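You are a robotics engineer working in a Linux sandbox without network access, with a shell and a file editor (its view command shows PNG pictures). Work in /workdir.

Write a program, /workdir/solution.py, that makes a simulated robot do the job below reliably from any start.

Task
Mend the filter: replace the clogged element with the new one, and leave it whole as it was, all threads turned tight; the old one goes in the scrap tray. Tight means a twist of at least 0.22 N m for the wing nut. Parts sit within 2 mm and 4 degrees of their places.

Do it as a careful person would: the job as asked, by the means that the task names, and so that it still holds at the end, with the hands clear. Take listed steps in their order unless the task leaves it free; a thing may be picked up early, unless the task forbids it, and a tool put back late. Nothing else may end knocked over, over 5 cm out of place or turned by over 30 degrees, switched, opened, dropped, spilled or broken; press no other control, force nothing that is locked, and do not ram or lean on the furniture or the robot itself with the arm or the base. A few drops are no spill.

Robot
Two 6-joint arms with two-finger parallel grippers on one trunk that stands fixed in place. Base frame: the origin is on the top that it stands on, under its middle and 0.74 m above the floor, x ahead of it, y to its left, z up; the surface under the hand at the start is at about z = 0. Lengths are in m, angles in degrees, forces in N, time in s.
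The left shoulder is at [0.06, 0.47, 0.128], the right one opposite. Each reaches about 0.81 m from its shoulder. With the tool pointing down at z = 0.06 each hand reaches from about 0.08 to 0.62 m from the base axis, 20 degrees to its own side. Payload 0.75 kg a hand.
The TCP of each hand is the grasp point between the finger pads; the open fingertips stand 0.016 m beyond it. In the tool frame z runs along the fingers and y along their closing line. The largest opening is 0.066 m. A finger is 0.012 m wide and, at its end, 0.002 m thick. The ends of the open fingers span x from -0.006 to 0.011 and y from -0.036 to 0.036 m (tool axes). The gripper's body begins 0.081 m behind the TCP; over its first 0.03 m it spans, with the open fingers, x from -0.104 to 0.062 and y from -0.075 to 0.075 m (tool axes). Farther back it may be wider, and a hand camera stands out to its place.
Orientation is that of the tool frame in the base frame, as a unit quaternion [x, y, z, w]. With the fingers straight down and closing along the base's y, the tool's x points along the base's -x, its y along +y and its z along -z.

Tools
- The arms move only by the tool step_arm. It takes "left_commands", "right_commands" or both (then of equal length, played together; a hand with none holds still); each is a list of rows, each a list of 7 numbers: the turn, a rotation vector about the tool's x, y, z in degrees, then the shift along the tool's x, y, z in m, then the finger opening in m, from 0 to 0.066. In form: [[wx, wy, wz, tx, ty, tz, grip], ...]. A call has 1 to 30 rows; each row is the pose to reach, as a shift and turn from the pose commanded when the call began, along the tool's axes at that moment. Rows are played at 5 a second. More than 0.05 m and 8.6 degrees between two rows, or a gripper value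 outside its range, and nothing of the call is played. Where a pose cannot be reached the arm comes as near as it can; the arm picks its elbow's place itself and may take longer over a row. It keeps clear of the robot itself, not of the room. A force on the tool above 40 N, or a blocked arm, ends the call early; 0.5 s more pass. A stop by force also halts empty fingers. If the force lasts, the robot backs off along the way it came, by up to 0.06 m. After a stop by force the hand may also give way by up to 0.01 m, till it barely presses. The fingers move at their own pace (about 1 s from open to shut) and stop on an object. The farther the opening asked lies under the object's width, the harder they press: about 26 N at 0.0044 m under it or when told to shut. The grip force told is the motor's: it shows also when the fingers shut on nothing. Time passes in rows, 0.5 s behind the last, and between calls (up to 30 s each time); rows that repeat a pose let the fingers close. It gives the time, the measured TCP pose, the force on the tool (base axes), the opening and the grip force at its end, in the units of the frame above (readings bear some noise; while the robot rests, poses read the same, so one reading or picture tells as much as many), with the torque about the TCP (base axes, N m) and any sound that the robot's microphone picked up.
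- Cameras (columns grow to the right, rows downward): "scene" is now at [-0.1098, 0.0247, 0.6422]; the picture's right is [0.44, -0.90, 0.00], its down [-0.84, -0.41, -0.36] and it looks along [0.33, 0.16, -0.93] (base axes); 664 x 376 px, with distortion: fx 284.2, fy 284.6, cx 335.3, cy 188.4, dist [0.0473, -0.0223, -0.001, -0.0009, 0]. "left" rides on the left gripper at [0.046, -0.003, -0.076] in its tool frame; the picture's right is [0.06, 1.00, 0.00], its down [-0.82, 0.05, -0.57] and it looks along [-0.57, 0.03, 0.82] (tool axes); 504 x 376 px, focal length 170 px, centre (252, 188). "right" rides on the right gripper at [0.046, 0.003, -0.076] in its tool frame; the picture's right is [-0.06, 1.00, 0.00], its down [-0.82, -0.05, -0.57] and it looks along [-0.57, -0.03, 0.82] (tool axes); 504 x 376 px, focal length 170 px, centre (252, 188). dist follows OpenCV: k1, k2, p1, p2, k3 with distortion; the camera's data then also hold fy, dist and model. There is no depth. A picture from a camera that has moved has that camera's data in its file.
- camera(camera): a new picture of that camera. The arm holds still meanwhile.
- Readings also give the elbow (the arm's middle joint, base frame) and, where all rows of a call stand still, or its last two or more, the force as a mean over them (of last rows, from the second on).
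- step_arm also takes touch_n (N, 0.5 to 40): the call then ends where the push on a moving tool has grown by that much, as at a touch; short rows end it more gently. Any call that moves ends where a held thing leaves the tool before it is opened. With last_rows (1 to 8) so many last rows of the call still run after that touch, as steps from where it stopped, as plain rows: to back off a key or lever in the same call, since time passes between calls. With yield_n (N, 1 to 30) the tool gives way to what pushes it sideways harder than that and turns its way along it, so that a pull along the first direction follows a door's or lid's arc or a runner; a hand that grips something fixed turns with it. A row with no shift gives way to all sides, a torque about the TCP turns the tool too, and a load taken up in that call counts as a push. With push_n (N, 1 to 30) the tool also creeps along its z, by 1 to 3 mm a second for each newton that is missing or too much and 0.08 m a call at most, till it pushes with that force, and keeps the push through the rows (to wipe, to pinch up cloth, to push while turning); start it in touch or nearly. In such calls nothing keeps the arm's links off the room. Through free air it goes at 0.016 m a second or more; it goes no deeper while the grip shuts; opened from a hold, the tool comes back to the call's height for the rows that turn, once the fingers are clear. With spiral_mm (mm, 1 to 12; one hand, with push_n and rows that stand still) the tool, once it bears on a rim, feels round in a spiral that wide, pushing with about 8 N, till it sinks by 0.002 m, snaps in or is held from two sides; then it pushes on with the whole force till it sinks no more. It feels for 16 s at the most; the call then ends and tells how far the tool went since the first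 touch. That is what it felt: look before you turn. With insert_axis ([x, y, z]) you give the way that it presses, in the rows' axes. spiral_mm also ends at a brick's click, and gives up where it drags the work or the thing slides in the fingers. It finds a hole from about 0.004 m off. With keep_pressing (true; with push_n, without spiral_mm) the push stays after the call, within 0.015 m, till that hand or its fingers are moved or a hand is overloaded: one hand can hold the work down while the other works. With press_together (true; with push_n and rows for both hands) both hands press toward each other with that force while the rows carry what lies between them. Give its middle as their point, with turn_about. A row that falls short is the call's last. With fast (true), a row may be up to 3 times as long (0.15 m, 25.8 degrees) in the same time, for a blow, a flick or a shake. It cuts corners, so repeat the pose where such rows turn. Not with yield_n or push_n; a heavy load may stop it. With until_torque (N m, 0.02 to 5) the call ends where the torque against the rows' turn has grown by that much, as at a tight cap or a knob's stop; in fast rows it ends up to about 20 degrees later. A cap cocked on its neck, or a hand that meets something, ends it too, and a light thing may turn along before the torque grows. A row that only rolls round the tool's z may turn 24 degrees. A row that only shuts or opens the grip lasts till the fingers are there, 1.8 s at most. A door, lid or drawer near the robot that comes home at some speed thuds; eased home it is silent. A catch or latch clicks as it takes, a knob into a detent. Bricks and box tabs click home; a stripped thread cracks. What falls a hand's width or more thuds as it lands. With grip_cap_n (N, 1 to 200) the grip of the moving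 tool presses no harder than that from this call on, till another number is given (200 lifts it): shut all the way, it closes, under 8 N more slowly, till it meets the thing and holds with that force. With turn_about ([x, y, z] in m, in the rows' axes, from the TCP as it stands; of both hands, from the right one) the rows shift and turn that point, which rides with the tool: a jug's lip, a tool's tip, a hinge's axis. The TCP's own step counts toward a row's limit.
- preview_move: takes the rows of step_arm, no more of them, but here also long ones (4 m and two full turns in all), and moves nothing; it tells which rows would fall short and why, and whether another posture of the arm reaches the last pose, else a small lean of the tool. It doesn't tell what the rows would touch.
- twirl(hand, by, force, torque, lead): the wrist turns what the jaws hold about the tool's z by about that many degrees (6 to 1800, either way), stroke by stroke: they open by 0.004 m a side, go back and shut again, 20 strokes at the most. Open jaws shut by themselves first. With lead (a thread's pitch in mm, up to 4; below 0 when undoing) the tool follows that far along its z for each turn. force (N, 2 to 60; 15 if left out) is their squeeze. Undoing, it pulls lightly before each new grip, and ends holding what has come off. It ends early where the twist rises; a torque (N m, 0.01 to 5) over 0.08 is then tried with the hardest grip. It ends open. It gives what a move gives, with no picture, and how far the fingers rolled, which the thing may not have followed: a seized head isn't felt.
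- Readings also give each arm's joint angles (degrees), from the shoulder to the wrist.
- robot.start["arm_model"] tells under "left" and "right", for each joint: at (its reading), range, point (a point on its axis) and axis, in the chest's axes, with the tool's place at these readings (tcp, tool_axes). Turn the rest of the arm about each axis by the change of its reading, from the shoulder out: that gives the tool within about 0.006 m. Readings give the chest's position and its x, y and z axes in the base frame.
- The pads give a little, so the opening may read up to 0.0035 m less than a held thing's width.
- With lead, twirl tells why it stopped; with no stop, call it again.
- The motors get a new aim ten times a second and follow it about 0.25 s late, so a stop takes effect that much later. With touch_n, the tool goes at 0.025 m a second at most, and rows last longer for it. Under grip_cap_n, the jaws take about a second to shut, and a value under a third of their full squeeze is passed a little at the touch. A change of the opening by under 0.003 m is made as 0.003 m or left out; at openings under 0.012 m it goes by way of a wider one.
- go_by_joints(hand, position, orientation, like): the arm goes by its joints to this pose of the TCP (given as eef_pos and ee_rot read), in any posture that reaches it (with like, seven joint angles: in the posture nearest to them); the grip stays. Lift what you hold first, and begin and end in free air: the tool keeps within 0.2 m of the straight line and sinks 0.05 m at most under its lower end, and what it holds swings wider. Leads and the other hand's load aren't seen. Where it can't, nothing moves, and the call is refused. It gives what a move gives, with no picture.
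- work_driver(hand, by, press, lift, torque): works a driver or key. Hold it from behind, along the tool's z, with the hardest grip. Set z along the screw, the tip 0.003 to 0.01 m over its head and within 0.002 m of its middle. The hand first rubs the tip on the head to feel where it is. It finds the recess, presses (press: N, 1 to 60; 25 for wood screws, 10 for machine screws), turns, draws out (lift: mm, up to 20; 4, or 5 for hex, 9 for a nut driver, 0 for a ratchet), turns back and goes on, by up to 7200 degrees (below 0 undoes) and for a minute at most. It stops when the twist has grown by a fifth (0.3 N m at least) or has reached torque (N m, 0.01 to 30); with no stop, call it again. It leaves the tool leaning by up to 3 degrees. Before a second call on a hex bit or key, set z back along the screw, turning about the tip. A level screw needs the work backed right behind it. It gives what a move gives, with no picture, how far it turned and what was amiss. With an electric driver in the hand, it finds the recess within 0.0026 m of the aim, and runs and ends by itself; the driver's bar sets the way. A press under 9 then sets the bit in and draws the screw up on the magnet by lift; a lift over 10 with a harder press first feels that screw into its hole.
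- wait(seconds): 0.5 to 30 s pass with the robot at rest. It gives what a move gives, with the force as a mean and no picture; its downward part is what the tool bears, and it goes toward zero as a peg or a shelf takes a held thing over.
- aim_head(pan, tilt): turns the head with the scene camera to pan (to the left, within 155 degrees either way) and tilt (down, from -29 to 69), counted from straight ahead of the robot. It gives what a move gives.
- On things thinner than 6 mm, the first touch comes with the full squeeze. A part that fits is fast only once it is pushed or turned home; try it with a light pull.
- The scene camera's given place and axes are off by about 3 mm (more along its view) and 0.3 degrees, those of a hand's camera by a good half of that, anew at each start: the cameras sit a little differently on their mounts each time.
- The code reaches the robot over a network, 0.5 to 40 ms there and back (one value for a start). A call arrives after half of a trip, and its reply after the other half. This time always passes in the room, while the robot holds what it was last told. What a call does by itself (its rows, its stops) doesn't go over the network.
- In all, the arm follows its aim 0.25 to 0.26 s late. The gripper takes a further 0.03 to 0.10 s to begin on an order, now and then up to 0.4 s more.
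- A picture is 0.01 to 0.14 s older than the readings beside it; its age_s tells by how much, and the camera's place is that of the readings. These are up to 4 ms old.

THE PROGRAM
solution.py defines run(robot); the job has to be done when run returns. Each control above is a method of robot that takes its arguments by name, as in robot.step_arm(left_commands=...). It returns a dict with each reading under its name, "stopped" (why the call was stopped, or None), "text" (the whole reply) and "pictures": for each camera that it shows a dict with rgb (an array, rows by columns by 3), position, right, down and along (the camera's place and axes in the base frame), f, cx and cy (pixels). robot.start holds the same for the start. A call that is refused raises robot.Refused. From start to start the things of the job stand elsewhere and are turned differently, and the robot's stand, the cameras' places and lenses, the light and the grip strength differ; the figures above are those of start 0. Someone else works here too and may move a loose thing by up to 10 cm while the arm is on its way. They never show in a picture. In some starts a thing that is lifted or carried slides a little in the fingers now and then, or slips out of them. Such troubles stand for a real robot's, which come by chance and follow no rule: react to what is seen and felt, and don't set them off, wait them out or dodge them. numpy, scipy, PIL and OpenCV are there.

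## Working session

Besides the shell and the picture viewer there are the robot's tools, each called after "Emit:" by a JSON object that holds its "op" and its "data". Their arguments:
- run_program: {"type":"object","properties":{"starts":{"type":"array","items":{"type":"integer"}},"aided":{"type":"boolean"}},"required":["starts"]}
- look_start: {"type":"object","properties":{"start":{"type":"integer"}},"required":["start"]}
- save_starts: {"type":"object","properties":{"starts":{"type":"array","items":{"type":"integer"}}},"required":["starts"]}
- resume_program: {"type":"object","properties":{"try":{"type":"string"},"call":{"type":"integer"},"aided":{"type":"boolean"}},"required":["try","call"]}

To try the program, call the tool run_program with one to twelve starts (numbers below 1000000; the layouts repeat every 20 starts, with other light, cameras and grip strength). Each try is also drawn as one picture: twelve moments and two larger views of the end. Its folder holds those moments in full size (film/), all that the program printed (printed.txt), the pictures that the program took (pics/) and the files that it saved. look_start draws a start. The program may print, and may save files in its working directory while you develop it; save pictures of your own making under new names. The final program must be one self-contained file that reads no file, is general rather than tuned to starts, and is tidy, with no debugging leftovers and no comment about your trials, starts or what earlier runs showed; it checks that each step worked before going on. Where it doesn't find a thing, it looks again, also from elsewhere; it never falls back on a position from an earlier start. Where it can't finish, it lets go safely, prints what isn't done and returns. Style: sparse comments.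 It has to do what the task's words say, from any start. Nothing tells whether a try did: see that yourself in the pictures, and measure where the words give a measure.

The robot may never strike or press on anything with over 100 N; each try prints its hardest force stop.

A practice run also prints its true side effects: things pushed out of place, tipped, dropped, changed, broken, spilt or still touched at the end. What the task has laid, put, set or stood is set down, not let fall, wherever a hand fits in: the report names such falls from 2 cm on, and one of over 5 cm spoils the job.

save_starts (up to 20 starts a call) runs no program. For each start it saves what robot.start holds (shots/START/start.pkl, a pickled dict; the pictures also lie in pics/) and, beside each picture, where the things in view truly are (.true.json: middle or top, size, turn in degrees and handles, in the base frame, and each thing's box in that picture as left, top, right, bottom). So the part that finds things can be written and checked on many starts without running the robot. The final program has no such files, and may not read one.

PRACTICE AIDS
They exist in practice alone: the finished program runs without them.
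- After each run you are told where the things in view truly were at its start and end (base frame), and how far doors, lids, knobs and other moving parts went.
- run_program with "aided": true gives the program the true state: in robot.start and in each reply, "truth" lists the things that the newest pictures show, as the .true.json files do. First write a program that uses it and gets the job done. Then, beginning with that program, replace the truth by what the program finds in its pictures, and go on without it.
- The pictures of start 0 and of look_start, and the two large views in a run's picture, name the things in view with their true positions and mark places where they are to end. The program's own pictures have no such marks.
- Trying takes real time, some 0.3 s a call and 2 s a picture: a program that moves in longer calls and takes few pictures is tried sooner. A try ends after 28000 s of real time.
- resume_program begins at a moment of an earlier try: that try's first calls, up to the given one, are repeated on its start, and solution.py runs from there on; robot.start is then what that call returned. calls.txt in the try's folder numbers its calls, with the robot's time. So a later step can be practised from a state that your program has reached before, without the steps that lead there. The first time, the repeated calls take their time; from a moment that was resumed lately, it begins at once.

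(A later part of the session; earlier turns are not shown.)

```bash
cd /workdir && ls && cat dev/job.py
```

```text
__pycache__
dev
final_047.py
final_052.py
final_last.py
last
m0.png
m1.png
m2.png
mk
mkfinal
o
pics
py
rep
runs
shots
solution.py
start0
truth.txt
v.png
z1.png


# The job

ROD_TOP = 0.1165
THREAD_START = 0.113
THREAD_LEAD = 1.25 * MM
OVER_ROD = ROD_TOP + 0.035
TIGHT = 0.4
NUT_OPENING = 0.058
SNUG = 0.013
TRAY_FLOOR = 0.004
BLOCK_TOP = 0.025
YAWS = range(0, 360, 15)
PITCHES = (0, 15, 30, 40)
GRID = 5 * MM
GRID_CORNER = np.array([-0.1, -0.7])


class Job:
    def __init__(self, robot):
        self.robot = robot
        self.hands = self.right, self.left = Hand(robot, "right"), Hand(robot, "left")
        self.nut = Part("wing nut", 0.021, 0.020, nut_edges, BRASS, 0.25, 0.106, 0.007, 0.0165, NUT_FALLS, range(0, 180, 12))
        self.nut.hull = NUT_HULL
        self.cover = Cover("cover", 0.028, 0.078, cover_edges, ANY, 0.6, 0.028, 0.058, 0.0555, ([90, 0, 0], [180, 0, 0]))
        self.collar = Part("collar", 0.017, 0.010, collar_edges, BRASS, 0.45, 0.090, 0.007, 0.033)
        self.old = Part("clogged element", 0.021, 0.056, functools.partial(element_edges, kind=DARK), DARK, 0.4, 0.034, 0.040, 0.0395)
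        self.new = Part("new element", 0.021, 0.056, functools.partial(element_edges, kind=BRASS), BRASS, 0.04, 0.034, 0.040, 0.0395)
        self.tray = Thing("scrap tray", 0.089, 0.03, tray_edges, RED, 0.5, range(0, 180, 12))
        self.filter = Thing("filter", 0.072, ROD_TOP, self.filter_edges, BLUE, 0.2, range(0, 180, 15))
        self.order = [self.new, self.collar, self.cover, self.nut]
        self.stack = [self.old, self.collar, self.cover, self.nut]
        self.loose = [self.new]
        self.scene_shift = np.zeros(3)
        self.room = None
        self.scrapped = self.tight = self.unseated = self.regrip = False

    # Finding things

    def filter_edges(self, eye):
        curve = base_edges(eye)
        for radius, low, high in [(0.005, 0.03, ROD_TOP)] + [(p.radius + MM, p.seat + 2 * MM, p.seat + p.height) for p in self.stack]:
            curve = curve[~behind_can(curve[:, :3], eye, radius, low, high)]
        if self.cover in self.stack and not self.right.calibrated:
            cover = placed(cover_edges(eye - self.cover.seat * UP), frame(self.cover.seat * UP))
            curve = np.vstack([curve, cover[cover[:, 9] == ANY]])
        return curve

    def scene(self):
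        pic = Picture(self.robot.camera(camera="scene")["pictures"]["scene"])
        pic.camera = moved(pic.camera, self.scene_shift)
        return pic

    def first_survey(self):
        for pan, tilt in ((0, 65), (0, 52), (-25, 58), (25, 58)):
            self.robot.aim_head(pan=pan, tilt=tilt)
            pic = self.scene()
            fits = [self.filter.search(pic, places_around([0.28, -0.05], 0.4, 0.025), 0.025)]
            if fits[0] and fits[0].score > 0.35:
                centre = fits[0].pose[:3, 3]
                places = [place for place in places_around(centre, 0.45, 0.025) if place[0] < centre[0] + 0.2]
                fits += [thing.search(pic, places, 0.025) for thing in (self.tray, self.new)]
                if all(fit and fit.score > 0.35 for fit in fits):
                    break
        else:
            raise Trouble("the filter, the new element or the scrap tray is not to be seen")
        for thing, fit in zip((self.filter, self.tray, self.new), fits):
            thing.pose = upright([*fit.pose[:2, 3], 0], heading(fit.pose[:, 0]))
            print("found", thing.name, thing.pose[:3, 3] * 1000, fit.score)  # DEV
        self.map_room(pic, fits)

    def map_room(self, pic, fits):
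        """Maps each bench point's distance from whatever is no part of the job."""
        known = np.any([pic.patch(fit.uv) for fit in fits], axis=0).astype(np.uint8)
        busy = pic.busy & (cv2.dilate(known, np.ones((15, 15), np.uint8)) == 0) | (pic.clear == 0)
        _, labels, stats, _ = cv2.connectedComponentsWithStats(busy.astype(np.uint8))
        busy = (busy & (stats[labels, cv2.CC_STAT_AREA] > 70)).astype(np.uint8)
        x, y = np.mgrid[:160, :280] * GRID + GRID_CORNER[:, None, None]
        taken = pic.sample(cv2.dilate(busy, np.ones((2, 2), np.uint8)), pic.project(np.dstack([x, y, 0 * x])))
        fx, fy = self.filter.spot[:2]
        behind = np.argwhere((taken > 0) & (np.abs(x - fx - 0.13) < 0.07) & (np.abs(y - fy) < 0.14))
        if len(behind):
            # The filter hides the middle of what stands behind it.
            cv2.fillConvexPoly(taken, cv2.convexHull(behind[:, ::-1].astype(np.int32)), 1)
        taken = cv2.morphologyEx(taken, cv2.MORPH_CLOSE, cv2.getStructuringElement(cv2.MORPH_ELLIPSE, (21, 21)))
        self.room = GRID * (cv2.distanceTransform(1 - taken, cv2.DIST_L2, 5) - cv2.distanceTransform(taken, cv2.DIST_L2, 5))

    def room_at(self, points):
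        cell = np.clip(np.round((points[..., :2] - GRID_CORNER) / GRID).astype(int), 0, np.array(self.room.shape) - 1)
        return self.room[cell[..., 0], cell[..., 1]]

    def places(self, centre, radius):
        return [place for place in places_around(centre, radius, 0.025) if self.room_at(place) > -0.02]

    def search_among(self, pic, thing, places):
        """Searches for a thing among the others, which could be taken for it, as could the filter's brass ports."""
        hulls = [carry(part.pose, 1.05 * part.hull) for part in self.stack + self.loose if part is not thing]
        hulls += [carry(self.filter.pose, PORT * [1, side, 1]) for side in (1, -1)]
        taken = [(self.filter.spot, 0.04)] + [(part.spot, 0.022) for part in self.loose if thing not in (part, self.tray)]
        return thing.search(pic.without(hulls), places, 0.025, taken)

    def spot_thing(self, pic, thing):
        """Looks for a thing where it was, where faint edges will do, then round about."""
        near = thing.search(pic, [thing.spot], 0.014, least=0.15)
        if near and near.score > 0.6:
            return near
        fit = self.search_among(pic, thing, self.places(thing.spot, 0.13))
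        return max((f for f in (near, fit) if f and f.score > 0.35), key=lambda f: f.score + 0.1 * (f is near), default=None)

    def survey(self):
        """Follows loose things that have been moved, unless an arm hides them or a hand has seen them from close by."""
        pic = self.scene().without(self.right.hulls() + self.left.hulls())
        for thing in [self.tray] + self.loose:
            shown = pic.sample(pic.clear, pic.project(carry(thing.pose, thing.box(0.6 * thing.radius)))).all()
            fit = self.spot_thing(pic, thing) if shown and not thing.fallen and not thing.sighted else None
            print("survey", thing.name, fit and (fit.score, gap(thing.pose, fit.pose)[:3] * 1000))  # DEV
            if fit and fit.score > 0.45 and norm(gap(thing.pose, fit.pose)[:2]) > 0.015:
                thing.pose, thing.level = upright([*fit.pose[:2, 3], fit.level], heading(fit.pose[:, 0])), fit.level

    def views(self, spot):
        """Pictures of the bench round a spot, then from the head, then from round the filter."""
        hand, rod = self.right, self.filter.pose[:3, 3]
        for centre, back, turns in ((spot, 0.06, (0, 70, -70)), (None, 0, ()), (rod, -0.04, (90, 180, 270, 0)), (rod, 0.2, (90, 270, 20))):
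            if centre is None:
                self.withdraw(hand)
                yield self.scene()
            for extra in turns:
                yaw = heading(centre - hand.shoulder) + extra
                tool = self.best_tool(hand, [pointing_down(centre + turn([0, 0, yaw]) @ [-back, 0, 0.19], yaw)])
                if tool is not None:
                    self.use(hand)
                    hand.travel(tool)
                    yield hand.look()

    def find(self, part):
        """Finds a part that isn't where it should be: on the rod, or wherever it has come to lie."""
        hand, rod, last = self.right, self.filter.pose[:3, 3], part.middle * [1, 1, 0]
        hand.grip = OPEN
        for yaw in (hand.yaw, hand.yaw - 70) if norm(last - rod) < 0.06 else ():
            self.use(hand)
            hand.travel(pointing_down(rod + (OVER_ROD + 0.015) * UP, yaw))
            self.stack.append(part)
            if self.sight_top():
                return
        part.fallen = True
        top = [rod + (self.stack[-1].seat + self.stack[-1].height) * UP] if self.stack else []
        block = [rod + BLOCK_TOP * UP + [x, y, 0] for x in (-0.022, 0.022) for y in (-0.022, 0.022)]
        fits = []
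        for count, pic in enumerate(self.views(last)):
            around = self.places(last, 0.15 if count == 0 else 0.3) + block
            found = self.search_among(pic, part, around), part.search(pic, top, 0.025)
            print("  search", part.name, [fit and (fit.score, fit.share, fit.level, untwist(fit.pose) * K) for fit in found])  # DEV
            fits += [fit for fit in found if fit and fit.score > 0.4]
            if any(fit.score > 0.65 - 0.04 * count for fit in fits):
                break
        if not fits:
            raise Trouble(f"the {part.name} is not to be seen")
        fit = max(fits, key=lambda fit: fit.score)
        part.pose, part.level = fit.pose, fit.level
        self.loose.append(part)

    def calibrate(self, hand):
        """Finds the arm's joint errors from views of the filter."""
        centre = self.filter.pose[:3, 3]
        bearing = heading(centre - hand.shoulder)
        back = max(0.0, norm((centre - hand.shoulder)[:2]) - 0.49)
        pics, mounted = [], False
        for along, across, z, yaw in ((0.11, -0.07, 0.2, 25), (0.1, 0.08, 0.19, -35), (0, 0, 0.19, -40), (0, 0, 0.17, 40)):
            pose = pointing_down(centre + turn([0, 0, bearing]) @ [-back - along, across, z], bearing + yaw * (0.3 if back else 1))
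            hand.travel(pose)
            mounted = mounted or hand.find_mount()
            pics.append(hand.look())
        fixed = self.filter.pose
        deviation = np.r_[1.5, 1, 1, 3, 1.5, 2, np.array([5 * MM, 5 * MM, 1.5]) * (0.2 if self.right.calibrated else 1)]

        def filter_pose(x):
            return upright(fixed[:3, 3] + [x[6], x[7], 0], heading(fixed[:, 0]) + x[8])

        def misses(x):
            return np.concatenate([x / deviation] + [
                whiten @ untwist(inv(hand.forward(angles + x[:6])[0]) @ filter_pose(x) @ inv(seen)) for angles, seen, whiten in sights])

        x = np.zeros(9)
        for reach in (0.035, 0.01, 0.004):
            sights = []
            for pic in pics:
                hand.place(pic)
                start = best_shift(pic, self.filter_edges, filter_pose(x), reach)[1]
                fit = Fit(pic, self.filter_edges, filter_pose(x), spread(8, 8, 8, 4, 4, 4), pic.tool, start, (4, 4, 3, 3, 2, 2, 1.5, 1.2, 1.2))
                print("  sight", round(fit.share, 2), fit.share and fit.x * K)  # DEV
                if fit.share > 0.45:
                    covariance = fit.covariance + np.diag(spread(0.45, 0.45, 0.8, 0.35, 0.35, 0.35) ** 2)
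                    sights.append((pic.angles, inv(pic.tool) @ fit.pose, np.linalg.inv(np.linalg.cholesky(covariance))))
            x = least_squares(misses, x, x_scale=deviation, loss="soft_l1", f_scale=2).x
            hand.errors = x[:6]
            print("calib", x * np.r_[np.ones(6), 1000, 1000, 1], norm(misses(x)))  # DEV
        if len(sights) < 2 or not mounted:
            raise Trouble(f"the {hand.side} hand's camera doesn't make out the filter")
        if hand is self.right:
            self.filter.pose = filter_pose(x)
            self.scene_shift = np.array([x[6], x[7], 0])
            for thing in (self.tray, self.new):
                thing.pose = moved(thing.pose, self.scene_shift)
            for part in self.stack:
                part.pose = moved(self.filter.pose, part.seat * UP)
        hand.calibrated = True

    def sight_load(self, hand):
        """Takes a picture and measures how the load sits in the fingers. Returns the rest of the picture, and whether it could."""
        part, pic = hand.load, hand.look()
        guess, across = pic.tool @ part.held, pic.tool[:3, :2].T
        yaw = 12 if part is self.nut else 3 if part.fallen else 0.01
        firm = Fit(pic, part.model, guess, spread(1, 0.5, 0.7, 0.7, 0.8, yaw), pic.tool, best_shift(pic, part.model, guess, 0.002, across)[1])
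        starts = [best_shift(pic, part.model, pic.tool @ twist([0, 0, z, 0, pitch, 0]) @ part.held, 0.008, across)
                  for z in (-0.004, 0, 0.005, 0.01) for pitch in range(-18, 19, 6)]
        slid = Fit(pic, part.model, guess, spread(5, 0.7, 5, 1.5, 8, 2 * yaw), pic.tool, max(starts, key=lambda start: start[0])[1])
        fit = slid if slid.share > firm.share + 0.08 else firm
        print("  load", part.name, round(firm.share, 2), firm.share and firm.x * K, round(slid.share, 2), slid.share and slid.x * K)  # DEV
        if fit.share > 0.3:
            part.held = inv(pic.tool) @ fit.pose
        return pic.without([carry(pic.tool @ part.held, 1.05 * part.hull)]), fit.share > 0.3

    def sight_top(self):
        """Sights the top part on the rod, at or above its seat. If it isn't there, it is lost."""
        part, rod, pic = self.stack[-1], self.filter.pose, self.right.look()
        guesses = [rod @ upright((part.seat + rise) * UP, yaw) for rise in (0, 0.004, 0.008, 0.012) for yaw in part.yaws]
        score, start, guess = max([(*best_shift(pic, part.model, guess, 0.002), guess) for guess in guesses], key=lambda start: start[0])
        fit = Fit(pic, part.model, guess, spread(1.5, 1.5, 2, 0.5, 0.5, 10 if part is self.nut else 0.01), start=start)
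        print("  on rod", part.name, round(score, 2), round(fit.share, 2), untwist(inv(rod) @ fit.pose) * K)  # DEV
        if fit.share < 0.4 or not part.looks_right(pic, fit):
            self.stack.pop()
            return False
        self.unseated = part is not self.nut and fit.pose[2, 3] > part.seat + 3.5 * MM
        part.pose = fit.pose if part is self.nut or self.unseated else at_height(fit.pose, part.seat)
        part.fallen = False
        return True

    def check_top(self):
        name = self.stack[-1].name
        if not self.sight_top():
            raise Trouble(f"the {name} isn't to be seen on the rod")

    # Choosing grips and places

    def obstacles(self, ignored):
        """Rounded upright boxes round everything known: frame, half length, half width, rounding and top."""
        base, tray = self.filter.pose, self.tray.pose
        boxes = [(np.eye(4), 0, 0, 0.045, 1.0)] + [(frame(hand.shoulder), 0, 0, 0.1, 0.15) for hand in self.hands]
        boxes += [(base, 0.041, 0.051, 0.006, 0.007), (base, 0.036, 0.036, 0, 0.027), (base, 0.009, 0.056, 0, 0.027)]
        boxes += [(tray @ frame([0.053 * side, 0, 0]), 0, 0.066, 0.004, 0.03) for side in (1, -1)]
        boxes += [(tray @ frame([0, 0.068 * side, 0]), 0.051, 0, 0.004, 0.03) for side in (1, -1)]
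        if self.filter not in ignored:
            boxes.append((base, 0, 0, 0.004 if any(part.level > 0.05 for part in ignored) else 0.025, ROD_TOP))
< truncated lines 278-497 >
... functools.partial(self.pinch, hand, part), SNUG):
            hand.set_grip(0)
            shift, start = self.way_out(hand, part), hand.pose
            print("  draw", part.name, hand.opening, shift * 1000, untwist(start) * K)  # DEV
            self.loose.remove(part)
            hand.glide(moved(start, shift + 2 * MM * UP), step=0.005, free=False, touch_n=18)
            part.pose = moved(part.pose, gap(start, hand.pose)[:3])
            hand.set_grip(opening_for(hand.opening - SNUG))
            self.rise(hand)

    def go_over_rod(self):
        hand = self.right
        self.use(hand)
        hand.grip = OPEN
        hand.travel(pointing_down(self.filter.spot + OVER_ROD * UP, hand.yaw))
        self.check_top()

    def take_from_rod(self, part, pitch):
        hand = self.right
        self.go_over_rod()
        tool = self.best_tool(hand, [moved(part.gripped(part.pose, yaw, pitch), MM * UP) for yaw in YAWS], [self.filter])
        if tool is None:
            raise Trouble(f"there is no room to take the {part.name}")
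        hand.settle(at_height(tool, hand.pose[2, 3]), within=2 * MM)
        hand.glide(moved(tool, MM * UP), step=0.012, touch_n=15)
        hand.settle(tool, within_z=(1.2 if part is self.collar else 4) * MM)
        self.close_on(hand, part)
        self.stack.remove(part)
        self.unseated = False
        hand.glide(moved(hand.pose, (ROD_TOP + 0.012 - part.pose[2, 3]) * UP), step=0.012, free=False)
        self.rise(hand)

    def lower(self, hand, tool, within):
        """Lowers the load till the tool has this pose, pressing lightly. Returns whether it got there."""
        for beyond in (0.005, 0.007, 0.01):
            hand.glide(moved(tool, -beyond * UP), step=0.005, free=False, touch_n=14)
            print("  lowered", gap(tool, hand.pose)[:3] * 1000, hand.reply[hand.side + "_ft_force"])  # DEV
            if hand.pose[2, 3] < tool[2, 3] + within:
                return True
        return False

    def set_down(self, hand, spot, yaw, tilt=0):
        part = hand.load
        if not self.lower(hand, self.standing(hand, spot, yaw, tilt), 3.5 * MM):
            self.sight_load(hand)
            if carry(hand.pose @ part.held, part.hull)[:, 2].min() > spot[2] + 6 * MM:
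                raise Trouble(f"something is in the way under the {part.name}")
        self.let_go(hand)
        part.level, part.sighted, self.regrip = spot[2], False, False
        if abs(tilt) < 45:
            part.pose = frame(spot, swing(part.pose[:3, 2], UP) @ part.pose[:3, :3])
        self.loose.append(part)
        self.rise(hand)

    def park(self, hand):
        part = hand.load
        self.survey()
        spot, yaw, tilt = self.parking(hand, *(self.grip_for_tray() if part is self.old else (self.right, 0)))
        print("park", part.name, spot, yaw, tilt, part.lean(part.held))  # DEV
        hand.travel(self.standing(hand, spot + 0.025 * UP, yaw, tilt))
        self.sight_load(hand)
        self.set_down(hand, spot, yaw, tilt)

    def scrap(self, hand):
        """Stands the load in the scrap tray, or on the bench if this grip doesn't reach the tray."""
        part, tray = hand.load, self.tray
        self.survey()
        for _ in range(4):
            inward = unit((hand.shoulder - tray.spot) * [1, 1, 0])
            for spot in (tray.spot + TRAY_FLOOR * UP + step * inward for step in (0, 0.012)):
                tool = self.putting(hand, spot)
                if tool is not None:
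                    break
            else:
                return self.park(hand)
            hand.travel(moved(tool, 0.045 * UP))
            fit = self.spot_thing(self.sight_load(hand)[0], tray)
            print("  tray", fit and (fit.score, fit.share, gap(tray.pose, fit.pose) * K))  # DEV
            if fit is None:
                self.survey()
                continue
            shift = gap(tray.pose, fit.pose)[:3] * [1, 1, 0]
            if norm(shift) < 0.025:
                self.set_down(hand, spot + shift / 2, yaw_of(tool))
                self.scrapped = True
                return
            tray.pose = upright(tray.spot + shift, heading(fit.pose[:, 0]))
        raise Trouble("the scrap tray can't be made out")

    def foot(self, hand):
        return (hand.pose @ hand.load.held)[:3, 3]

    def slide_on(self, *depths):
        """Puts the load over the rod and lowers its foot to these heights in turn, feeling for the hole where it catches."""
        hand, part, axis = self.right, self.right.load, self.filter.spot
        hand.travel(self.standing(hand, axis + (ROD_TOP + 0.02) * UP, hand.yaw))
        if not self.sight_load(hand)[1] or abs(part.lean(part.held)) > (5 if part is self.nut else 20):
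            raise Trouble(f"the {part.name} doesn't sit well in the fingers")
        above = self.standing(hand, axis + (ROD_TOP + 0.007) * UP, hand.yaw)
        hand.glide(above, hold=3)
        hand.settle(above, part.held[:3, 3], (0.45 if part is self.nut else 0.8) * MM)
        print("  aimed", (self.foot(hand) - axis) * 1000, turn_of((hand.pose @ part.held)[:3, :3]))  # DEV
        for depth in depths:
            for attempt in range(3):
                if attempt == 1:
                    self.sight_load(hand)
                elif attempt == 2:
                    hand.play([hand.command] * 3, push_n=8, spiral_mm=4)
                    print("  spiral", (self.foot(hand) - axis) * 1000, hand.reply["text"][-300:])  # DEV
                left = self.foot(hand)[2] - depth
                if left < 1.2 * MM or self.lower(hand, moved(hand.pose, -left * UP), 1.2 * MM):
                    break
            else:
                raise Trouble(f"the {part.name} doesn't go onto the rod")

    def mount(self, part):
        hand = self.right
        self.slide_on(0.044 if part is self.cover else ROD_TOP - 0.005, part.seat)
        self.let_go(hand)
        self.stack.append(part)
        hand.glide(at_height(hand.pose, OVER_ROD))
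        self.check_top()
        self.rise(hand)

    # The nut

    def grip_nut(self, way, look):
        """Grips the hub where the wrist has most room to turn that way. Returns how far it can turn."""
        hand, nut = self.right, self.nut
        hand.grip = NUT_OPENING
        for looked in range(1 + look):
            if looked:
                self.check_top()
            roll = hand.angles[5] + wrapped(yaw_of(hand.pose) - heading(nut.pose[:, 0]), 180)
            roll = way * (wrapped(way * roll + ROLL_LIMIT - 90, 180) - ROLL_LIMIT + 90) - hand.angles[5]
            if abs(roll) > 5:
                hand.roll(roll)
            tool = moved(nut.gripped(nut.pose, yaw_of(hand.pose)), 2 * MM * UP)
            if looked == look or gap(hand.pose, tool)[2] < -0.01:
                if abs(gap(hand.pose, tool)[2]) > 2 * MM:
                    hand.glide(tool, step=0.01)
                hand.settle(tool, [0, 0, 0.012], 1.8 * MM)
        self.close_on(hand, nut)
        return min(180, ROLL_LIMIT - way * hand.angles[5])

    def release_nut(self):
        self.let_go(self.right, NUT_OPENING)
        self.nut.pose = upright(self.nut.pose[:3, 3], heading(self.nut.pose[:, 0]))

    def nut_follows(self, pull):
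        """Pulls with this force at the most, for as long as the nut gives. Returns whether it has come along."""
        hand = self.right
        height = hand.pose[2, 3]
        for _ in range(3):
            before, spare = hand.pose[2, 3], pull + hand.force[2]
            if spare > 0.5:
                hand.play([moved(hand.command, rise * MM * UP) for rise in np.linspace(1.2, 15.6, 13)], touch_n=min(spare, 2 * pull))
            print("  pull", spare, (hand.pose[2, 3] - height) * 1000, hand.force)  # DEV
            if not before + 0.3 * MM < hand.pose[2, 3] < height + 8 * MM:
                break
        return hand.pose[2, 3] > height + 5 * MM

    def unscrew(self):
        hand, nut = self.right, self.nut
        self.go_over_rod()
        self.tight = False
        if nut.pose[2, 3] < nut.seat + 2 * MM:
            self.filter.pose[:2, 3] = nut.pose[:2, 3]
        for stroke in range(24):
            angle = self.grip_nut(-1, stroke % 3 == 0 or stroke == 1)
            height = hand.pose[2, 3]  # DEV
            risen = nut.pose[2, 3] + angle / 360 * THREAD_LEAD
            hand.roll(-angle, rise=2 * MM)
            print("stroke", round(angle), (hand.pose[2, 3] - height) * 1000, self.foot(hand)[2] * 1000, hand.reply["right_ft_force"], hand.torque, hand.reply["clock"])  # DEV
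            if (risen > THREAD_START - 2.5 * MM or stroke > 8) and self.nut_follows(max(10, stroke)):
                self.stack.remove(nut)
                self.unseated = False
                return self.rise(hand)
            self.release_nut()
            nut.pose = at_height(nut.pose, risen)
        raise Trouble("the wing nut doesn't come off")

    def start_nut(self):
        hand, nut = self.right, self.nut
        self.slide_on(THREAD_START)
        self.stack.append(nut)
        self.tight = False
        hand.roll(min(200, ROLL_LIMIT - hand.angles[5]), rise=-3 * MM, until_torque=0.2)
        self.release_nut()

    def tighten(self):
        hand, nut = self.right, self.nut
        if norm(hand.pose[:3, 3] - nut.middle) > 0.02:
            self.go_over_rod()
        drags, late, jams = [0.12], False, 0
        for stroke in range(18):
            angle = self.grip_nut(1, late or jams > 0 or stroke % 2 == 0)
            late = late or nut.pose[2, 3] < nut.seat + 2.2 * MM
            stopped = hand.roll(angle, rise=-2 * MM, speed=8 if late else 22.5, until_torque=0.2)
            print("stroke", round(angle), late, self.foot(hand)[2] * 1000, hand.reply["right_ft_force"], hand.torque, hand.reply["clock"])  # DEV
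            if not late:
                jams = jams + 1 if stopped else 0
                drags += [] if stopped else [hand.torque[2]]
            # The hub slips in the fingers till the wings bear on them; from there on the twist rises.
            while stopped and late and not self.tight and hand.angles[5] < ROLL_LIMIT:
                hand.follow([hand.angles + [0, 0, 0, 0, 0, step] for step in (1.5, 3)], hold=3, free=False)
                self.tight = hand.torque[2] > np.median(drags) + TIGHT
                print("  proof", hand.angles[5], hand.torque, np.median(drags))  # DEV
            self.release_nut()
            if self.tight:
                self.check_top()
                return self.rise(hand)
            if jams == 3:
                break
        self.unseated = True
        raise Trouble("the wing nut doesn't run down the rod")

    # The whole

    def get_ready(self):
        for hand in self.hands[::-1]:
            hand.jump(hand.posture(hand.rest))
        self.first_survey()
        self.calibrate(self.right)

    @property
    def due(self):
        """The part that goes onto the rod next; None if the filter is whole or something has to come off first."""
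        count = len(self.stack)
        return self.order[count] if count < 4 and self.stack == self.order[:count] and not self.unseated else None

    def deliver(self, hand):
        part = hand.load
        held_well = hand is self.right and abs(part.lean(part.held)) < 8 and hand.span < part.width + 0.005
        if part is self.old and not self.regrip:
            self.scrap(hand)
        elif part is not self.due or self.regrip or not held_well:
            self.park(hand)
        elif part is self.nut:
            self.start_nut()
        else:
            self.mount(part)

    def take_off(self, part):
        if part is self.nut:
            return self.unscrew()
        hand, pitch = self.right, 0
        if part is self.old:
            self.survey()
            hand, pitch = self.grip_for_tray()
        self.take_from_rod(part, pitch if hand is self.right else 0)

    def old_in_tray(self):
        return self.old in self.loose and np.all(np.abs(carry(inv(self.tray.pose), self.old.middle)[:2]) < [0.045, 0.06])

    def step(self):
        """Does the next thing that is due. Returns False if there is none."""
        loaded = [hand for hand in self.hands if hand.load]
        lost = [part for part in [self.old] + self.order if part not in self.stack + self.loose]
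        if not self.right.calibrated:
            self.get_ready()
        elif loaded:
            self.deliver(loaded[0])
        elif lost:
            self.find(lost[0])
        elif astray := [part for part in self.loose if norm((part.spot - self.filter.spot)[:2]) < 0.06]:
            self.fetch(astray[0], self.right)
        elif self.due:
            self.fetch(self.due, self.right)
        elif self.stack != self.order or self.unseated:
            self.take_off(self.stack[-1])
        elif not self.tight:
            self.tighten()
        elif not self.scrapped:
            self.fetch(self.old, *self.grip_for_tray())
        else:
            for hand in self.hands:
                self.withdraw(hand)
            self.survey()
            self.scrapped = self.old_in_tray()
            return not self.scrapped
        return True

    def back_off(self):
        """Gets the hands clear after a trouble. What they hold is then put down for a new grip."""
        for hand in self.hands:
            if hand.load in self.stack:
                self.release_nut()
            elif hand.load:
                self.regrip = True
            else:
                hand.set_grip(max(hand.grip, opening_for(hand.opening)))
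            hand.leave_limits()
            self.rise(hand)

    def give_up(self):
        for hand in self.hands:
            if hand.load:
                hand.glide(at_height(hand.pose, 0.01), step=0.005, free=False, touch_n=14)
                self.let_go(hand)
            self.rise(hand)
            self.withdraw(hand)

    def undone(self):
        tasks = [f"the {part.name} isn't fitted" for part in self.order if part not in self.stack or self.old in self.stack]
        tasks += ["the wing nut isn't tight"] * (not self.tight) + ["the clogged element isn't in the scrap tray"] * (not self.scrapped)
        return tasks or ["the hands may not be clear"]


def run(robot):
    job = Job(robot)
    work(robot, job)  # DEV
def work(robot, job):  # DEV
    troubles = in_a_row = 0
    for _ in range(150):
        try:
            if in_a_row:
                job.back_off()
            if not job.step():
                print("The filter is mended and the clogged element is in the scrap tray.")
                return
            in_a_row = 0
            mark(job, f"{_:02d}")  # DEV
        except (Trouble, robot.Refused) as trouble:
            print(f"Trouble: {trouble}.")
            troubles, in_a_row = troubles + 1, in_a_row + 1
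            mark(job, f"{_:02d}t")  # DEV
            if troubles > 24 or in_a_row > 6:
                break
    try:
        job.give_up()
    except (Trouble, robot.Refused) as trouble:
        print(f"Trouble: {trouble}.")
    print(f"Not done: {'; '.join(job.undone())}.")
```

```bash
cd /workdir && cat dev/arm.py && cat mk mkfinal && cat dev/e20.py && cat dev/e11.py
```

```text
# Arms

OPEN = 0.066
HIGH = 0.21
ROLL_LIMIT = 168
JOINTS = [0, 1, 3, 4, 5, 6]
# How far each joint's command must lead it to move it backward and forward, and how much that can vary.
LAG = np.array([[-0.3, -1.3, -1.0, -0.1, -0.15, -0.25], [0.3, -0.5, -0.1, 0.1, 0.1, 0.25]])
LAG_PLAY = np.array([0.35, 0.7, 0.5, 0.35, 0.35, 0.4])
FINGER_POINTS = np.array([[-3, 3, 16], [7, 3, 16], [0, 9, 0], [-18, 15, -25], [16, 21, -25], [-28, 12, -51], [25, 25, -44], [25, 44, -50], [-30, 44, -55]])
BODY_POINTS = np.array([[x, y, -81] for x in (-33, 0, 33) for y in (0, 25, 50, 76)] + [[40, 13, -64], [64, 13, -68]]
                       + [[x, y, z] for x, z in ((-60, -85), (-82, -81), (-104, -81), (-128, -115)) for y in (0, 26)]
                       + [[x, 25, z] for x in (-45, 45) for z in (-115, -150, -185, -220)])
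TIPS = FINGER_POINTS[:2] * MM


def both_sides(points, opening=0.0):
    half = points * MM + [0, opening / 2, 0]
    return np.vstack([half, half * [1, -1, 1]])


def opening_for(width):
    return min(width + 0.024, OPEN)


def pointing_down(position, yaw, pitch=0.0):
    """A tool pose; with pitch the fingers lean toward the yaw's direction."""
    return frame(position, turn([0, 0, yaw]) @ turn([0, -pitch, 0]) @ np.diag([-1.0, 1.0, -1.0]))


def yaw_of(tool):
    return heading(tool[:, 1]) - 90


def at_height(pose, z):
    return moved(pose, (z - pose[2, 3]) * UP)


class Arm:
    """One arm. Its poses are true ones: the joints' zero errors and their friction are allowed for."""

    def __init__(self, robot, side):
        self.robot, self.side = robot, side
        start = robot.start
        model = start["arm_model"][side]
        chest = frame(start["chest position"], np.array(start["chest axes"]).T)
        self.home_angles = np.array(model["at"])[JOINTS]
        self.limits = np.array(model["range"])[JOINTS]
        self.pivots = carry(chest, np.array(model["point"])[JOINTS])
        self.axes = unit(np.array(model["axis"])[JOINTS] @ chest[:3, :3].T)
        self.home_pose = chest @ frame(model["tcp"], Rot.from_matrix(np.array(model["tool_axes"]).T).as_matrix())
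        self.shoulder = self.pivots[1]
        self.sense = np.sign(self.axes[0, 2])
        self.errors = np.zeros(6)
        self.lag = LAG
        self.grip = OPEN
        self.read(start)
        self.command = self.forward(self.angles)[0]

    def read(self, reply):
        side = self.side
        pose = frame(reply[side + "_eef_pos"], Rot.from_quat(reply[side + "_ee_rot"]).as_matrix())
        self.angles = self.solve(pose, np.array(reply[side + "_joint angles"])[JOINTS])[0]
        self.opening = reply[side + "_gripper_width"]
        self.force, self.torque = np.array(reply[side + "_ft_force"]), np.array(reply[side + "_ft_torque"])
        self.reply = reply

    @property
    def pose(self):
        return self.forward(self.angles + self.errors)[0]

    def hulls(self):
        """Bodies that hold the upper arm, the forearm and the hand."""
        joints = [joint + 0.045 * CUBE for joint in (self.shoulder, self.reply[self.side + "_elbow"], carry(self.pose, -0.2 * UP))]
        hand = carry(self.pose, np.vstack([both_sides(BODY_POINTS), both_sides(FINGER_POINTS, self.opening)]))
        return [np.vstack(joints[:2]), np.vstack(joints[1:]), hand]

    def forward(self, angles):
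        T, axes, pivots = np.eye(4), [], []
        for R, axis, pivot in zip(turn(self.axes * (angles - self.home_angles)[:, None]), self.axes, self.pivots):
            axes.append(T[:3, :3] @ axis)
            pivots.append(carry(T, pivot))
            T = T @ frame(pivot - R @ pivot, R)
        T = T @ self.home_pose
        return T, np.hstack([np.radians(np.cross(axes, T[:3, 3] - pivots)), axes]).T

    def solve(self, pose, angles):
        scale = np.array([300, 300, 300, 1, 1, 1])
        for _ in range(20):
            T, J = self.forward(angles)
            miss, J = gap(T, pose) * scale, J * scale[:, None]
            if norm(miss) < 0.005:
                return angles, True
            step = np.linalg.solve(J.T @ J + 0.002 * np.eye(6), J.T @ miss)
            angles = angles + step * min(1, 30 / np.abs(step).max())
        return angles, False

    def posture(self, pose):
        """The joint readings, elbow up and wrist unflipped, at which the tool has this pose; None if there are none."""
        wrist = carry(pose, [0, 0, -0.2]) - self.shoulder
        if norm(wrist) > 0.66:
            return None
        bearing, yaw = self.sense * heading(wrist), self.sense * yaw_of(pose)
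        angles, found = self.solve(pose, np.array([bearing, 10, 90, 0, 80, wrapped(bearing - yaw)]))
        angles = angles - self.errors
        angles[5] = wrapped(angles[5])
        fits = np.all((angles > self.limits[:, 0] + 2) & (angles < self.limits[:, 1] - 2))
        return angles if found and fits and 24 < angles[2] < 148 and abs(angles[3]) < 72 and angles[4] > 25 else None

    def ceiling(self, pose, least=0.11):
        """This pose at the greatest travelling height that the arm reaches, or None."""
        for z in np.arange(HIGH, least, -0.012):
            if self.posture(at_height(pose, z)) is not None:
                return at_height(pose, z)
        return None

    def jump(self, angles):
        """Commands a posture outright."""
        pose = self.forward(angles)[0]
        self.read(self.robot.go_by_joints(
            hand=self.side, position=pose[:3, 3].tolist(), orientation=Rot.from_matrix(pose[:3, :3]).as_quat().tolist(),
            like=np.insert(angles, 2, 0).tolist()))
        self.command = pose

    def play(self, poses, **options):
        """Commands these poses one after another. Returns why the arm stopped early, if it did."""
        for first in range(0, len(poses), 30):
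            part = poses[first:first + 30]
            rows = [np.r_[x[3:], x[:3], self.grip].tolist() for x in (untwist(inv(self.command) @ T) for T in part)]
            self.read(self.robot.step_arm(**{self.side + "_commands": rows}, **options))
            self.command = part[-1]
            stopped = self.reply["stopped"] or ("out of reach" if "out of reach" in self.reply["text"] else None)
            if stopped or "push_n" in options:
                # The robot has shifted the command by itself; this makes it known again, where the arm rests without pressing.
                self.command = self.forward(self.angles)[0]
                self.jump(self.angles + self.lag.mean(0))
                return stopped
        return None

    def follow(self, way, hold=1, free=True, **options):
        """Goes along a list of joint readings. In free air it also learns the joints' lag."""
        way = np.array([self.angles, *way])
        lead, aims = self.solve(self.command, self.angles)[0] - self.angles, []
        for before, after in zip(way, way[1:]):
            lead = np.clip(lead + 12 * (after - before), *self.lag)
            aims.append(after + lead)
        poses = [self.forward(aim)[0] for aim in aims]
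        stopped = self.play(poses + poses[-1:] * hold, **options)
        if free and not stopped and np.abs(way[-1] - self.angles).max() < 2:
            went = self.angles - way[max(0, len(way) - 5)]
            short = np.clip(way[-1] - self.angles, -0.4, 0.4)
            pulled = np.array([(lead == self.lag[0]) & (went < -0.15), (lead == self.lag[1]) & (went > 0.15)])
            lag = self.lag + short * (0.4 * pulled + 0.35 * pulled.any(0))
            self.lag = np.sort(np.clip(lag, LAG - LAG_PLAY, LAG + LAG_PLAY), axis=0)
        return stopped

    def glide(self, *poses, step=0.028, **options):
        """Goes through poses in straight lines, starting and ending softly."""
        start, angles, legs = self.pose, self.angles, []
        for pose in poses:
            end = self.posture(pose)
            if end is None:
                raise Trouble(f"the {self.side} arm can't reach {pose[:3, 3].round(2)}")
            rough = self.sense * ((end - angles)[0] - (end - angles)[5])
            spin = rough + wrapped(yaw_of(pose) - yaw_of(start) - rough)
            miss = gap(start, frame(pose[:3, 3], turn([0, 0, -spin]) @ pose[:3, :3]))
            legs.append((start, miss, spin, max(norm(miss[:3]) / step, np.hypot(spin, norm(miss[3:])) / 7, 0.01)))
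            start, angles = pose, end
        marks = np.cumsum([0] + [leg[3] for leg in legs])
        count = int(np.ceil(marks[-1])) + 2
        speeds = np.minimum(np.minimum(np.arange(count) + 1, count - np.arange(count)), 3)
        speeds = np.insert(speeds, count // 2, speeds.max())
        way, angles = [], self.angles + self.errors
        for t in np.interp(np.cumsum(speeds) / speeds.sum() * marks[-1], marks, np.arange(len(marks))):
            k = min(int(t), len(legs) - 1)
            (start, miss, spin, _), t = legs[k], t - k
            pose = frame(start[:3, 3] + t * miss[:3], turn([0, 0, t * spin]) @ turn(t * miss[3:]) @ start[:3, :3])
            angles = self.solve(pose, angles)[0]
            way.append(angles - self.errors)
        return self.follow(way, **options)

    def way_up(self, pose):
        """Leads from a pose to the full travelling height, drawing the arm in where it is stretched."""
        if pose[2, 3] > HIGH:
            return []
        inward = unit((self.shoulder - pose[:3, 3]) * [1, 1, 0])
        tops = [self.ceiling(moved(pose, step * inward)) for step in (0, 0.02, 0.04)]
        if any(top is None for top in tops):
            raise Trouble(f"the {self.side} arm has no way to {pose[:3, 3].round(2)}")
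        return tops[:1] if tops[0][2, 3] > HIGH - MM else tops

    def travel(self, pose):
        """Goes up, across and down to a pose."""
        here, way = self.pose, [pose]
        if norm(gap(here, pose)[:2]) > 0.03 or norm(gap(here, pose)[3:]) > 25:
            way = self.way_up(here) + self.way_up(pose)[::-1] + way
        stopped = self.glide(*way)
        if not stopped and norm(gap(self.pose, pose)[:3]) > 0.008:
            stopped = self.glide(pose)
        if stopped or norm(gap(self.pose, pose)[:2]) > 0.02 or not -0.02 < gap(self.pose, pose)[2] < 0.033:
            raise Trouble(f"the {self.side} arm was held up on its way")

    def settle(self, pose, point=(0, 0, 0), within=1.3 * MM, within_z=4 * MM):
        """Brings a point of the tool over its place, the last millimetres with the wrist, which has little friction."""
        for _ in range(6):
            T, J = self.forward(self.angles + self.errors)
            miss = carry(pose, point) - carry(T, point)
            if norm(miss[:2]) > 4 * MM or abs(miss[2]) > within_z or norm(gap(T, pose)[3:]) > 1.5:
                self.glide(pose, free=False, touch_n=15)
            elif norm(miss[:2]) > within:
                lever = J[:2, 3:5] + np.radians(np.cross(J[3:, 3:5].T, T[:3, :3] @ point)).T[:2]
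                step, aim = np.linalg.solve(lever, miss[:2]), self.solve(self.command, self.angles)[0]
                lead = np.sign(step) * np.maximum(np.sign(step) * (aim - self.angles)[3:5], 0.13)
                aim[3:5] = np.where(np.abs(step) > 0.06, self.angles[3:5] + 0.9 * step + lead, aim[3:5])
                self.play([self.forward(aim)[0]] * 3)
            else:
                return
        miss = carry(pose, point) - carry(self.pose, point)
        if norm(miss[:2]) > within + 3.5 * MM or abs(miss[2]) > 6 * MM:
            raise Trouble(f"the {self.side} hand doesn't get to its place")

    def roll(self, degrees, rise=0.0, speed=22.5, **options):
        """Turns the last joint while the tool rises or sinks."""
        marks = np.cumsum([min(speed, step) for step in (4, 7.5)] + [speed] * int(abs(degrees) / speed))
        shares = np.r_[marks[marks < abs(degrees)] / max(abs(degrees), 1e-6), 1]
        lift = self.solve(moved(self.pose, rise * UP), self.angles + self.errors)[0] - self.errors - self.angles
        way = [self.angles + min(1, (k + 1) / 2) * lift + [0, 0, 0, 0, 0, share * degrees] for k, share in enumerate(shares)]
        return self.follow(way, hold=0, free=False, **options)

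    def leave_limits(self):
        inside = np.clip(self.angles, *(self.limits + [5, -5]).T)
        if norm(inside - self.angles):
            self.follow([inside], free=False)

        self.grip = min(opening, OPEN)
        self.play([self.command])


class Hand(Arm):
    """An arm with its camera and its load."""

    def __init__(self, robot, side):
        self.load, self.span = None, OPEN
        super().__init__(robot, side)
        self.given_mount = inv(self.command) @ Picture(robot.start["pictures"][side]).camera
        self.mount = self.given_mount
        self.calibrated = False
        self.yaw = 90 if side == "right" else -90
        self.rest = pointing_down([self.shoulder[0] + 0.22, self.shoulder[1], 0.3], 0)

    def play(self, poses, **options):
        stopped = super().play(poses, **options)
        if self.load and (self.opening < self.span - 5 * MM or "left the tool" in (stopped or "")):
            part, self.load = self.load, None
            part.pose = self.pose @ part.held
            raise Trouble(f"the {part.name} slipped out of the fingers")
        return stopped

    def look(self):
        pic = Picture(self.robot.camera(camera=self.side)["pictures"][self.side])
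        self.angles = pic.angles = self.solve(pic.camera @ inv(self.given_mount), self.angles)[0]
        self.place(pic)
        pic.clear[finger_mask(pic, pic.tool, self.opening)] = 0
        return pic

    def place(self, pic):
        pic.tool = self.forward(pic.angles + self.errors)[0]
        pic.camera = pic.tool @ self.mount

    def find_mount(self):
        """Finds how the camera truly sits, from the open fingers in its picture."""
        pic = Picture(self.robot.camera(camera=self.side)["pictures"][self.side])
        pic.camera = np.eye(4)
        fingers, guess = finger_edges(self.opening), inv(self.given_mount)
        starts = [guess @ frame(np.array(shift) * MM) for shift in itertools.product((0, -3, 3), (0, -3, 3), (0, -4, 4, -8, 8))]
        fit = max((Fit(pic, lambda eye: fingers, guess, spread(1.5, 1.5, 2, 0.2, 0.2, 0.2), np.eye(4), start, (8, 6, 4, 3, 2, 1.5, 1, 1))
                   for start in starts), key=lambda fit: fit.share)
        print("mount", fit.share, untwist(inv(self.given_mount) @ inv(fit.pose)) * K)  # DEV
        if fit.share > 0.6:
            self.mount = inv(fit.pose)
        return fit.share > 0.6
#!/bin/bash
cd /workdir; cat dev/core.py dev/models.py dev/arm.py dev/job.py dev/devtail.py dev/$1.py > solution.py; python3 -m py_compile solution.py
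#!/bin/bash
cd /workdir; cat dev/core.py dev/models.py dev/arm.py dev/job.py | grep -v "# DEV" > solution.py; python3 -m py_compile solution.py; cp solution.py final_last.py
START,FILTER=1101,[0.36,-0.12]
def main(robot):
    real=robot.start; robot.start=pickle.load(open(f'/workdir/shots/{START}/start.pkl','rb')); job=Job(robot); robot.start=real
    for h in job.hands:
        h.read(real); h.jump(h.angles)
    R,nut=job.right,job.nut
    job.robot.aim_head(pan=0,tilt=65); R.look()
    pic=job.scene()
    job.filter.pose=job.filter.search(pic,places_around(FILTER,0.03,0.025),0.025).pose
    job.filter.pose=upright([*job.filter.pose[:2,3],0],heading(job.filter.pose[:,0]))
    job.tray.pose=frame([0.217,0.201,0]); job.new.pose=frame([0.1,0.1,0])
    job.calibrate(R); job.go_over_rod()
    nut.grip+=2.5*MM
    R.roll(-30)
    for k in range(8):
        R.follow([R.angles+[0,0,0,0,0,d] for d in (1.5,3)],hold=3,free=False); print('free air',R.torque[2],'lead',R.solve(R.command,R.angles)[0][5]-R.angles[5])
    job.grip_nut(1,True)
    print('tips over the cover',carry(R.pose,TIPS)[:,2].min()*1000-105.6)
    a0=R.angles[5]
    for k in range(40):
        R.follow([R.angles+[0,0,0,0,0,d] for d in (1,2)],hold=6,free=False)
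        o=R.reply; R.look(); t=truth('wing nut')
        print(round(R.angles[5]-a0,1),'tq',R.torque[2],'lead',R.solve(R.command,R.angles)[0][5]-R.angles[5],o['right_ft_force'],o['right_finger_force'],t['yaw'])
        if R.torque[2]>0.8 or R.angles[5]>170: break
    job.release_nut(); job.rise(R)
def main(robot):
    work(robot,Job(robot))
```

```bash
cd /workdir && ls runs | tail -20; ls runs/053* | head -30; d=$(ls -d runs/*053*1101* runs/053/*1101* 2>/dev/null | head -1); echo $d; tail -30 $d/calls.txt; cat dev/devtail.py; cat rep; cat o
```

```text
052_start1013
052_start1014
052_start1017
052_start1019
052_start1024
052_start1027
052_start1031
053_start1101
053_start1103
053_start1106
053_start1109
053_start1112
053_start1115
053_start1116
053_start1118
053_start1120
053_start1124
053_start1131
053_start1137
055_start1101
runs/053_start1101:
calls.txt
film
film.png
pics
printed.txt
solution.py

runs/053_start1103:
calls.txt
film
film.png
pics
printed.txt
solution.py

runs/053_start1106:
calls.txt
film
film.png
pics
printed.txt
solution.py

runs/053_start1109:
calls.txt
film
film.png
pics
printed.txt
runs/053_start1101
259 441.9 s step_arm
260 444.0 s step_arm
261 446.5 s step_arm
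262 446.5 s camera
263 448.2 s step_arm
264 449.5 s step_arm
265 454.8 s step_arm
266 455.5 s step_arm
267 457.3 s step_arm
268 459.8 s step_arm
269 459.8 s camera
270 461.5 s step_arm
271 462.8 s step_arm
272 468.1 s step_arm
273 468.8 s step_arm
274 470.9 s step_arm
275 473.4 s step_arm
276 473.4 s camera
277 475.2 s step_arm
278 476.5 s step_arm
279 484.0 s step_arm
280 484.7 s go_by_joints
281 486.2 s step_arm
282 487.7 s step_arm
283 488.4 s step_arm
284 490.2 s step_arm
285 490.2 s camera
286 492.7 s step_arm
287 496.8 s step_arm
288 496.8 s camera


import builtins, pickle, time, traceback
np.set_printoptions(precision=2, suppress=True, linewidth=200)
K=np.array([1000,1000,1000,1,1,1])
LOG=[]
def print(*a,**k):
    with open('out.txt','a') as f: builtins.print(f'[{len(LOG)-1}]',*[round(x,3) if isinstance(x,float) else x for x in a],file=f,**k)
class Spy:
    def __init__(s,r): s._r=r; s.start=r.start; s.Refused=r.Refused; LOG.append(('start',r.start))
    def __getattr__(s,n):
        def f(**k):
            o=getattr(s._r,n)(**k); o['args']=k; LOG.append((n,o))
            if o.get('stopped') : print('   stop:',o['stopped'].replace('stopped in ','').replace('(right hand)','')[:70 if 'as much as was asked' in o['stopped'] else 300])
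            for key in o:
                if 'sound' in key or 'heard' in key or 'microphone' in key: print('   sound:',key,o[key])
            return o
        return f
def truth(name):
    for n,o in LOG[::-1]:
        for t in o.get('truth',[]):
            if t['name']==name and 'centre' in t: return t
def state(job):
    parts=['nut','cover','collar','old','new','tray','filter']
    return dict(things={n:(getattr(job,n).pose,getattr(getattr(job,n),'held',None),getattr(job,n).level,getattr(job,n).fallen) for n in parts},
      stack=[n for p in job.stack for n in parts if getattr(job,n) is p],loose=[n for p in job.loose for n in parts if getattr(job,n) is p],
      rest={k:v for k,v in job.__dict__.items() if k not in parts+['robot','left','right','stack','loose','hands','order']},
      hands={h.side:({k:v for k,v in h.__dict__.items() if k not in('robot','load','reply')},[n for n in parts if getattr(job,n) is h.load]) for h in (job.left,job.right)})
def mark(job,tag):
    print('==',tag,job.right.reply['clock'],time.time()-T0); pickle.dump(state(job),open(f'state_{tag}.pkl','wb'))
def restore(robot,path):
    s=pickle.load(open(path,'rb'))
    real=robot.start; robot.start=pickle.load(open('/workdir/shots/0/start.pkl','rb')); job=Job(robot); robot.start=real
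    for n,(p,h,*r) in s['things'].items(): t=getattr(job,n); t.pose=p; t.held=h; t.level,t.fallen=r or (0.,False)
    job.stack=[getattr(job,n) for n in s['stack']]; job.loose=[getattr(job,n) for n in s['loose'] if n!='tray']; job.__dict__.update(s['rest'])
    for side,(d,load) in s['hands'].items():
        h=getattr(job,side); h.__dict__.update(d); h.load=getattr(job,load[0]) if load else None; h.read(robot.start)
    return job
def run(robot):
    global T0; T0=time.time()
    try: main(Spy(robot))
    except Exception: print(traceback.format_exc())
    finally: pickle.dump(LOG,open('log.pkl','wb'))

#!/bin/bash
cd /workdir; for d in runs/$1_*; do echo "== $(basename $d) $(grep mount $d/out.txt | head -1 | cut -c5-16) cal $(grep -E "calib" $d/out.txt | sed -n 3p | awk '{print $NF}') pulls $(grep -E "^\[[0-9]+\] +pull" $d/out.txt | awk '{printf "%.0f ", $4}') twist $(grep proof $d/out.txt | tail -1 | cut -d'[' -f3) $(tail -1 $d/out.txt | cut -c1-28)"; W=150 ./o $(basename $d) "Trouble|thud|Not done|Traceback|spiral|sound" | head -12; done
#!/bin/bash
# o RUN [pattern]
d=/workdir/runs/$1; [ -z "$1" -o "$1" = . ] && d=$(/workdir/last)
if [ -n "$2" ]; then grep -E "$2" $d/out.txt; else grep -v "survey\|  sight\|calib\|^\[[0-9]*\] ==\|as much as was asked" $d/out.txt; fi | sed -E "s/'size': \[[^]]*\],?//; s/'box': \[[^]]*\],?//; s/'name': '[a-z ]*',//; s/(\.[0-9]{3})[0-9]+/\1/g; s/ +/ /g; s/np.float64//g; s/array//g" | cut -c1-${W:-150}
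```

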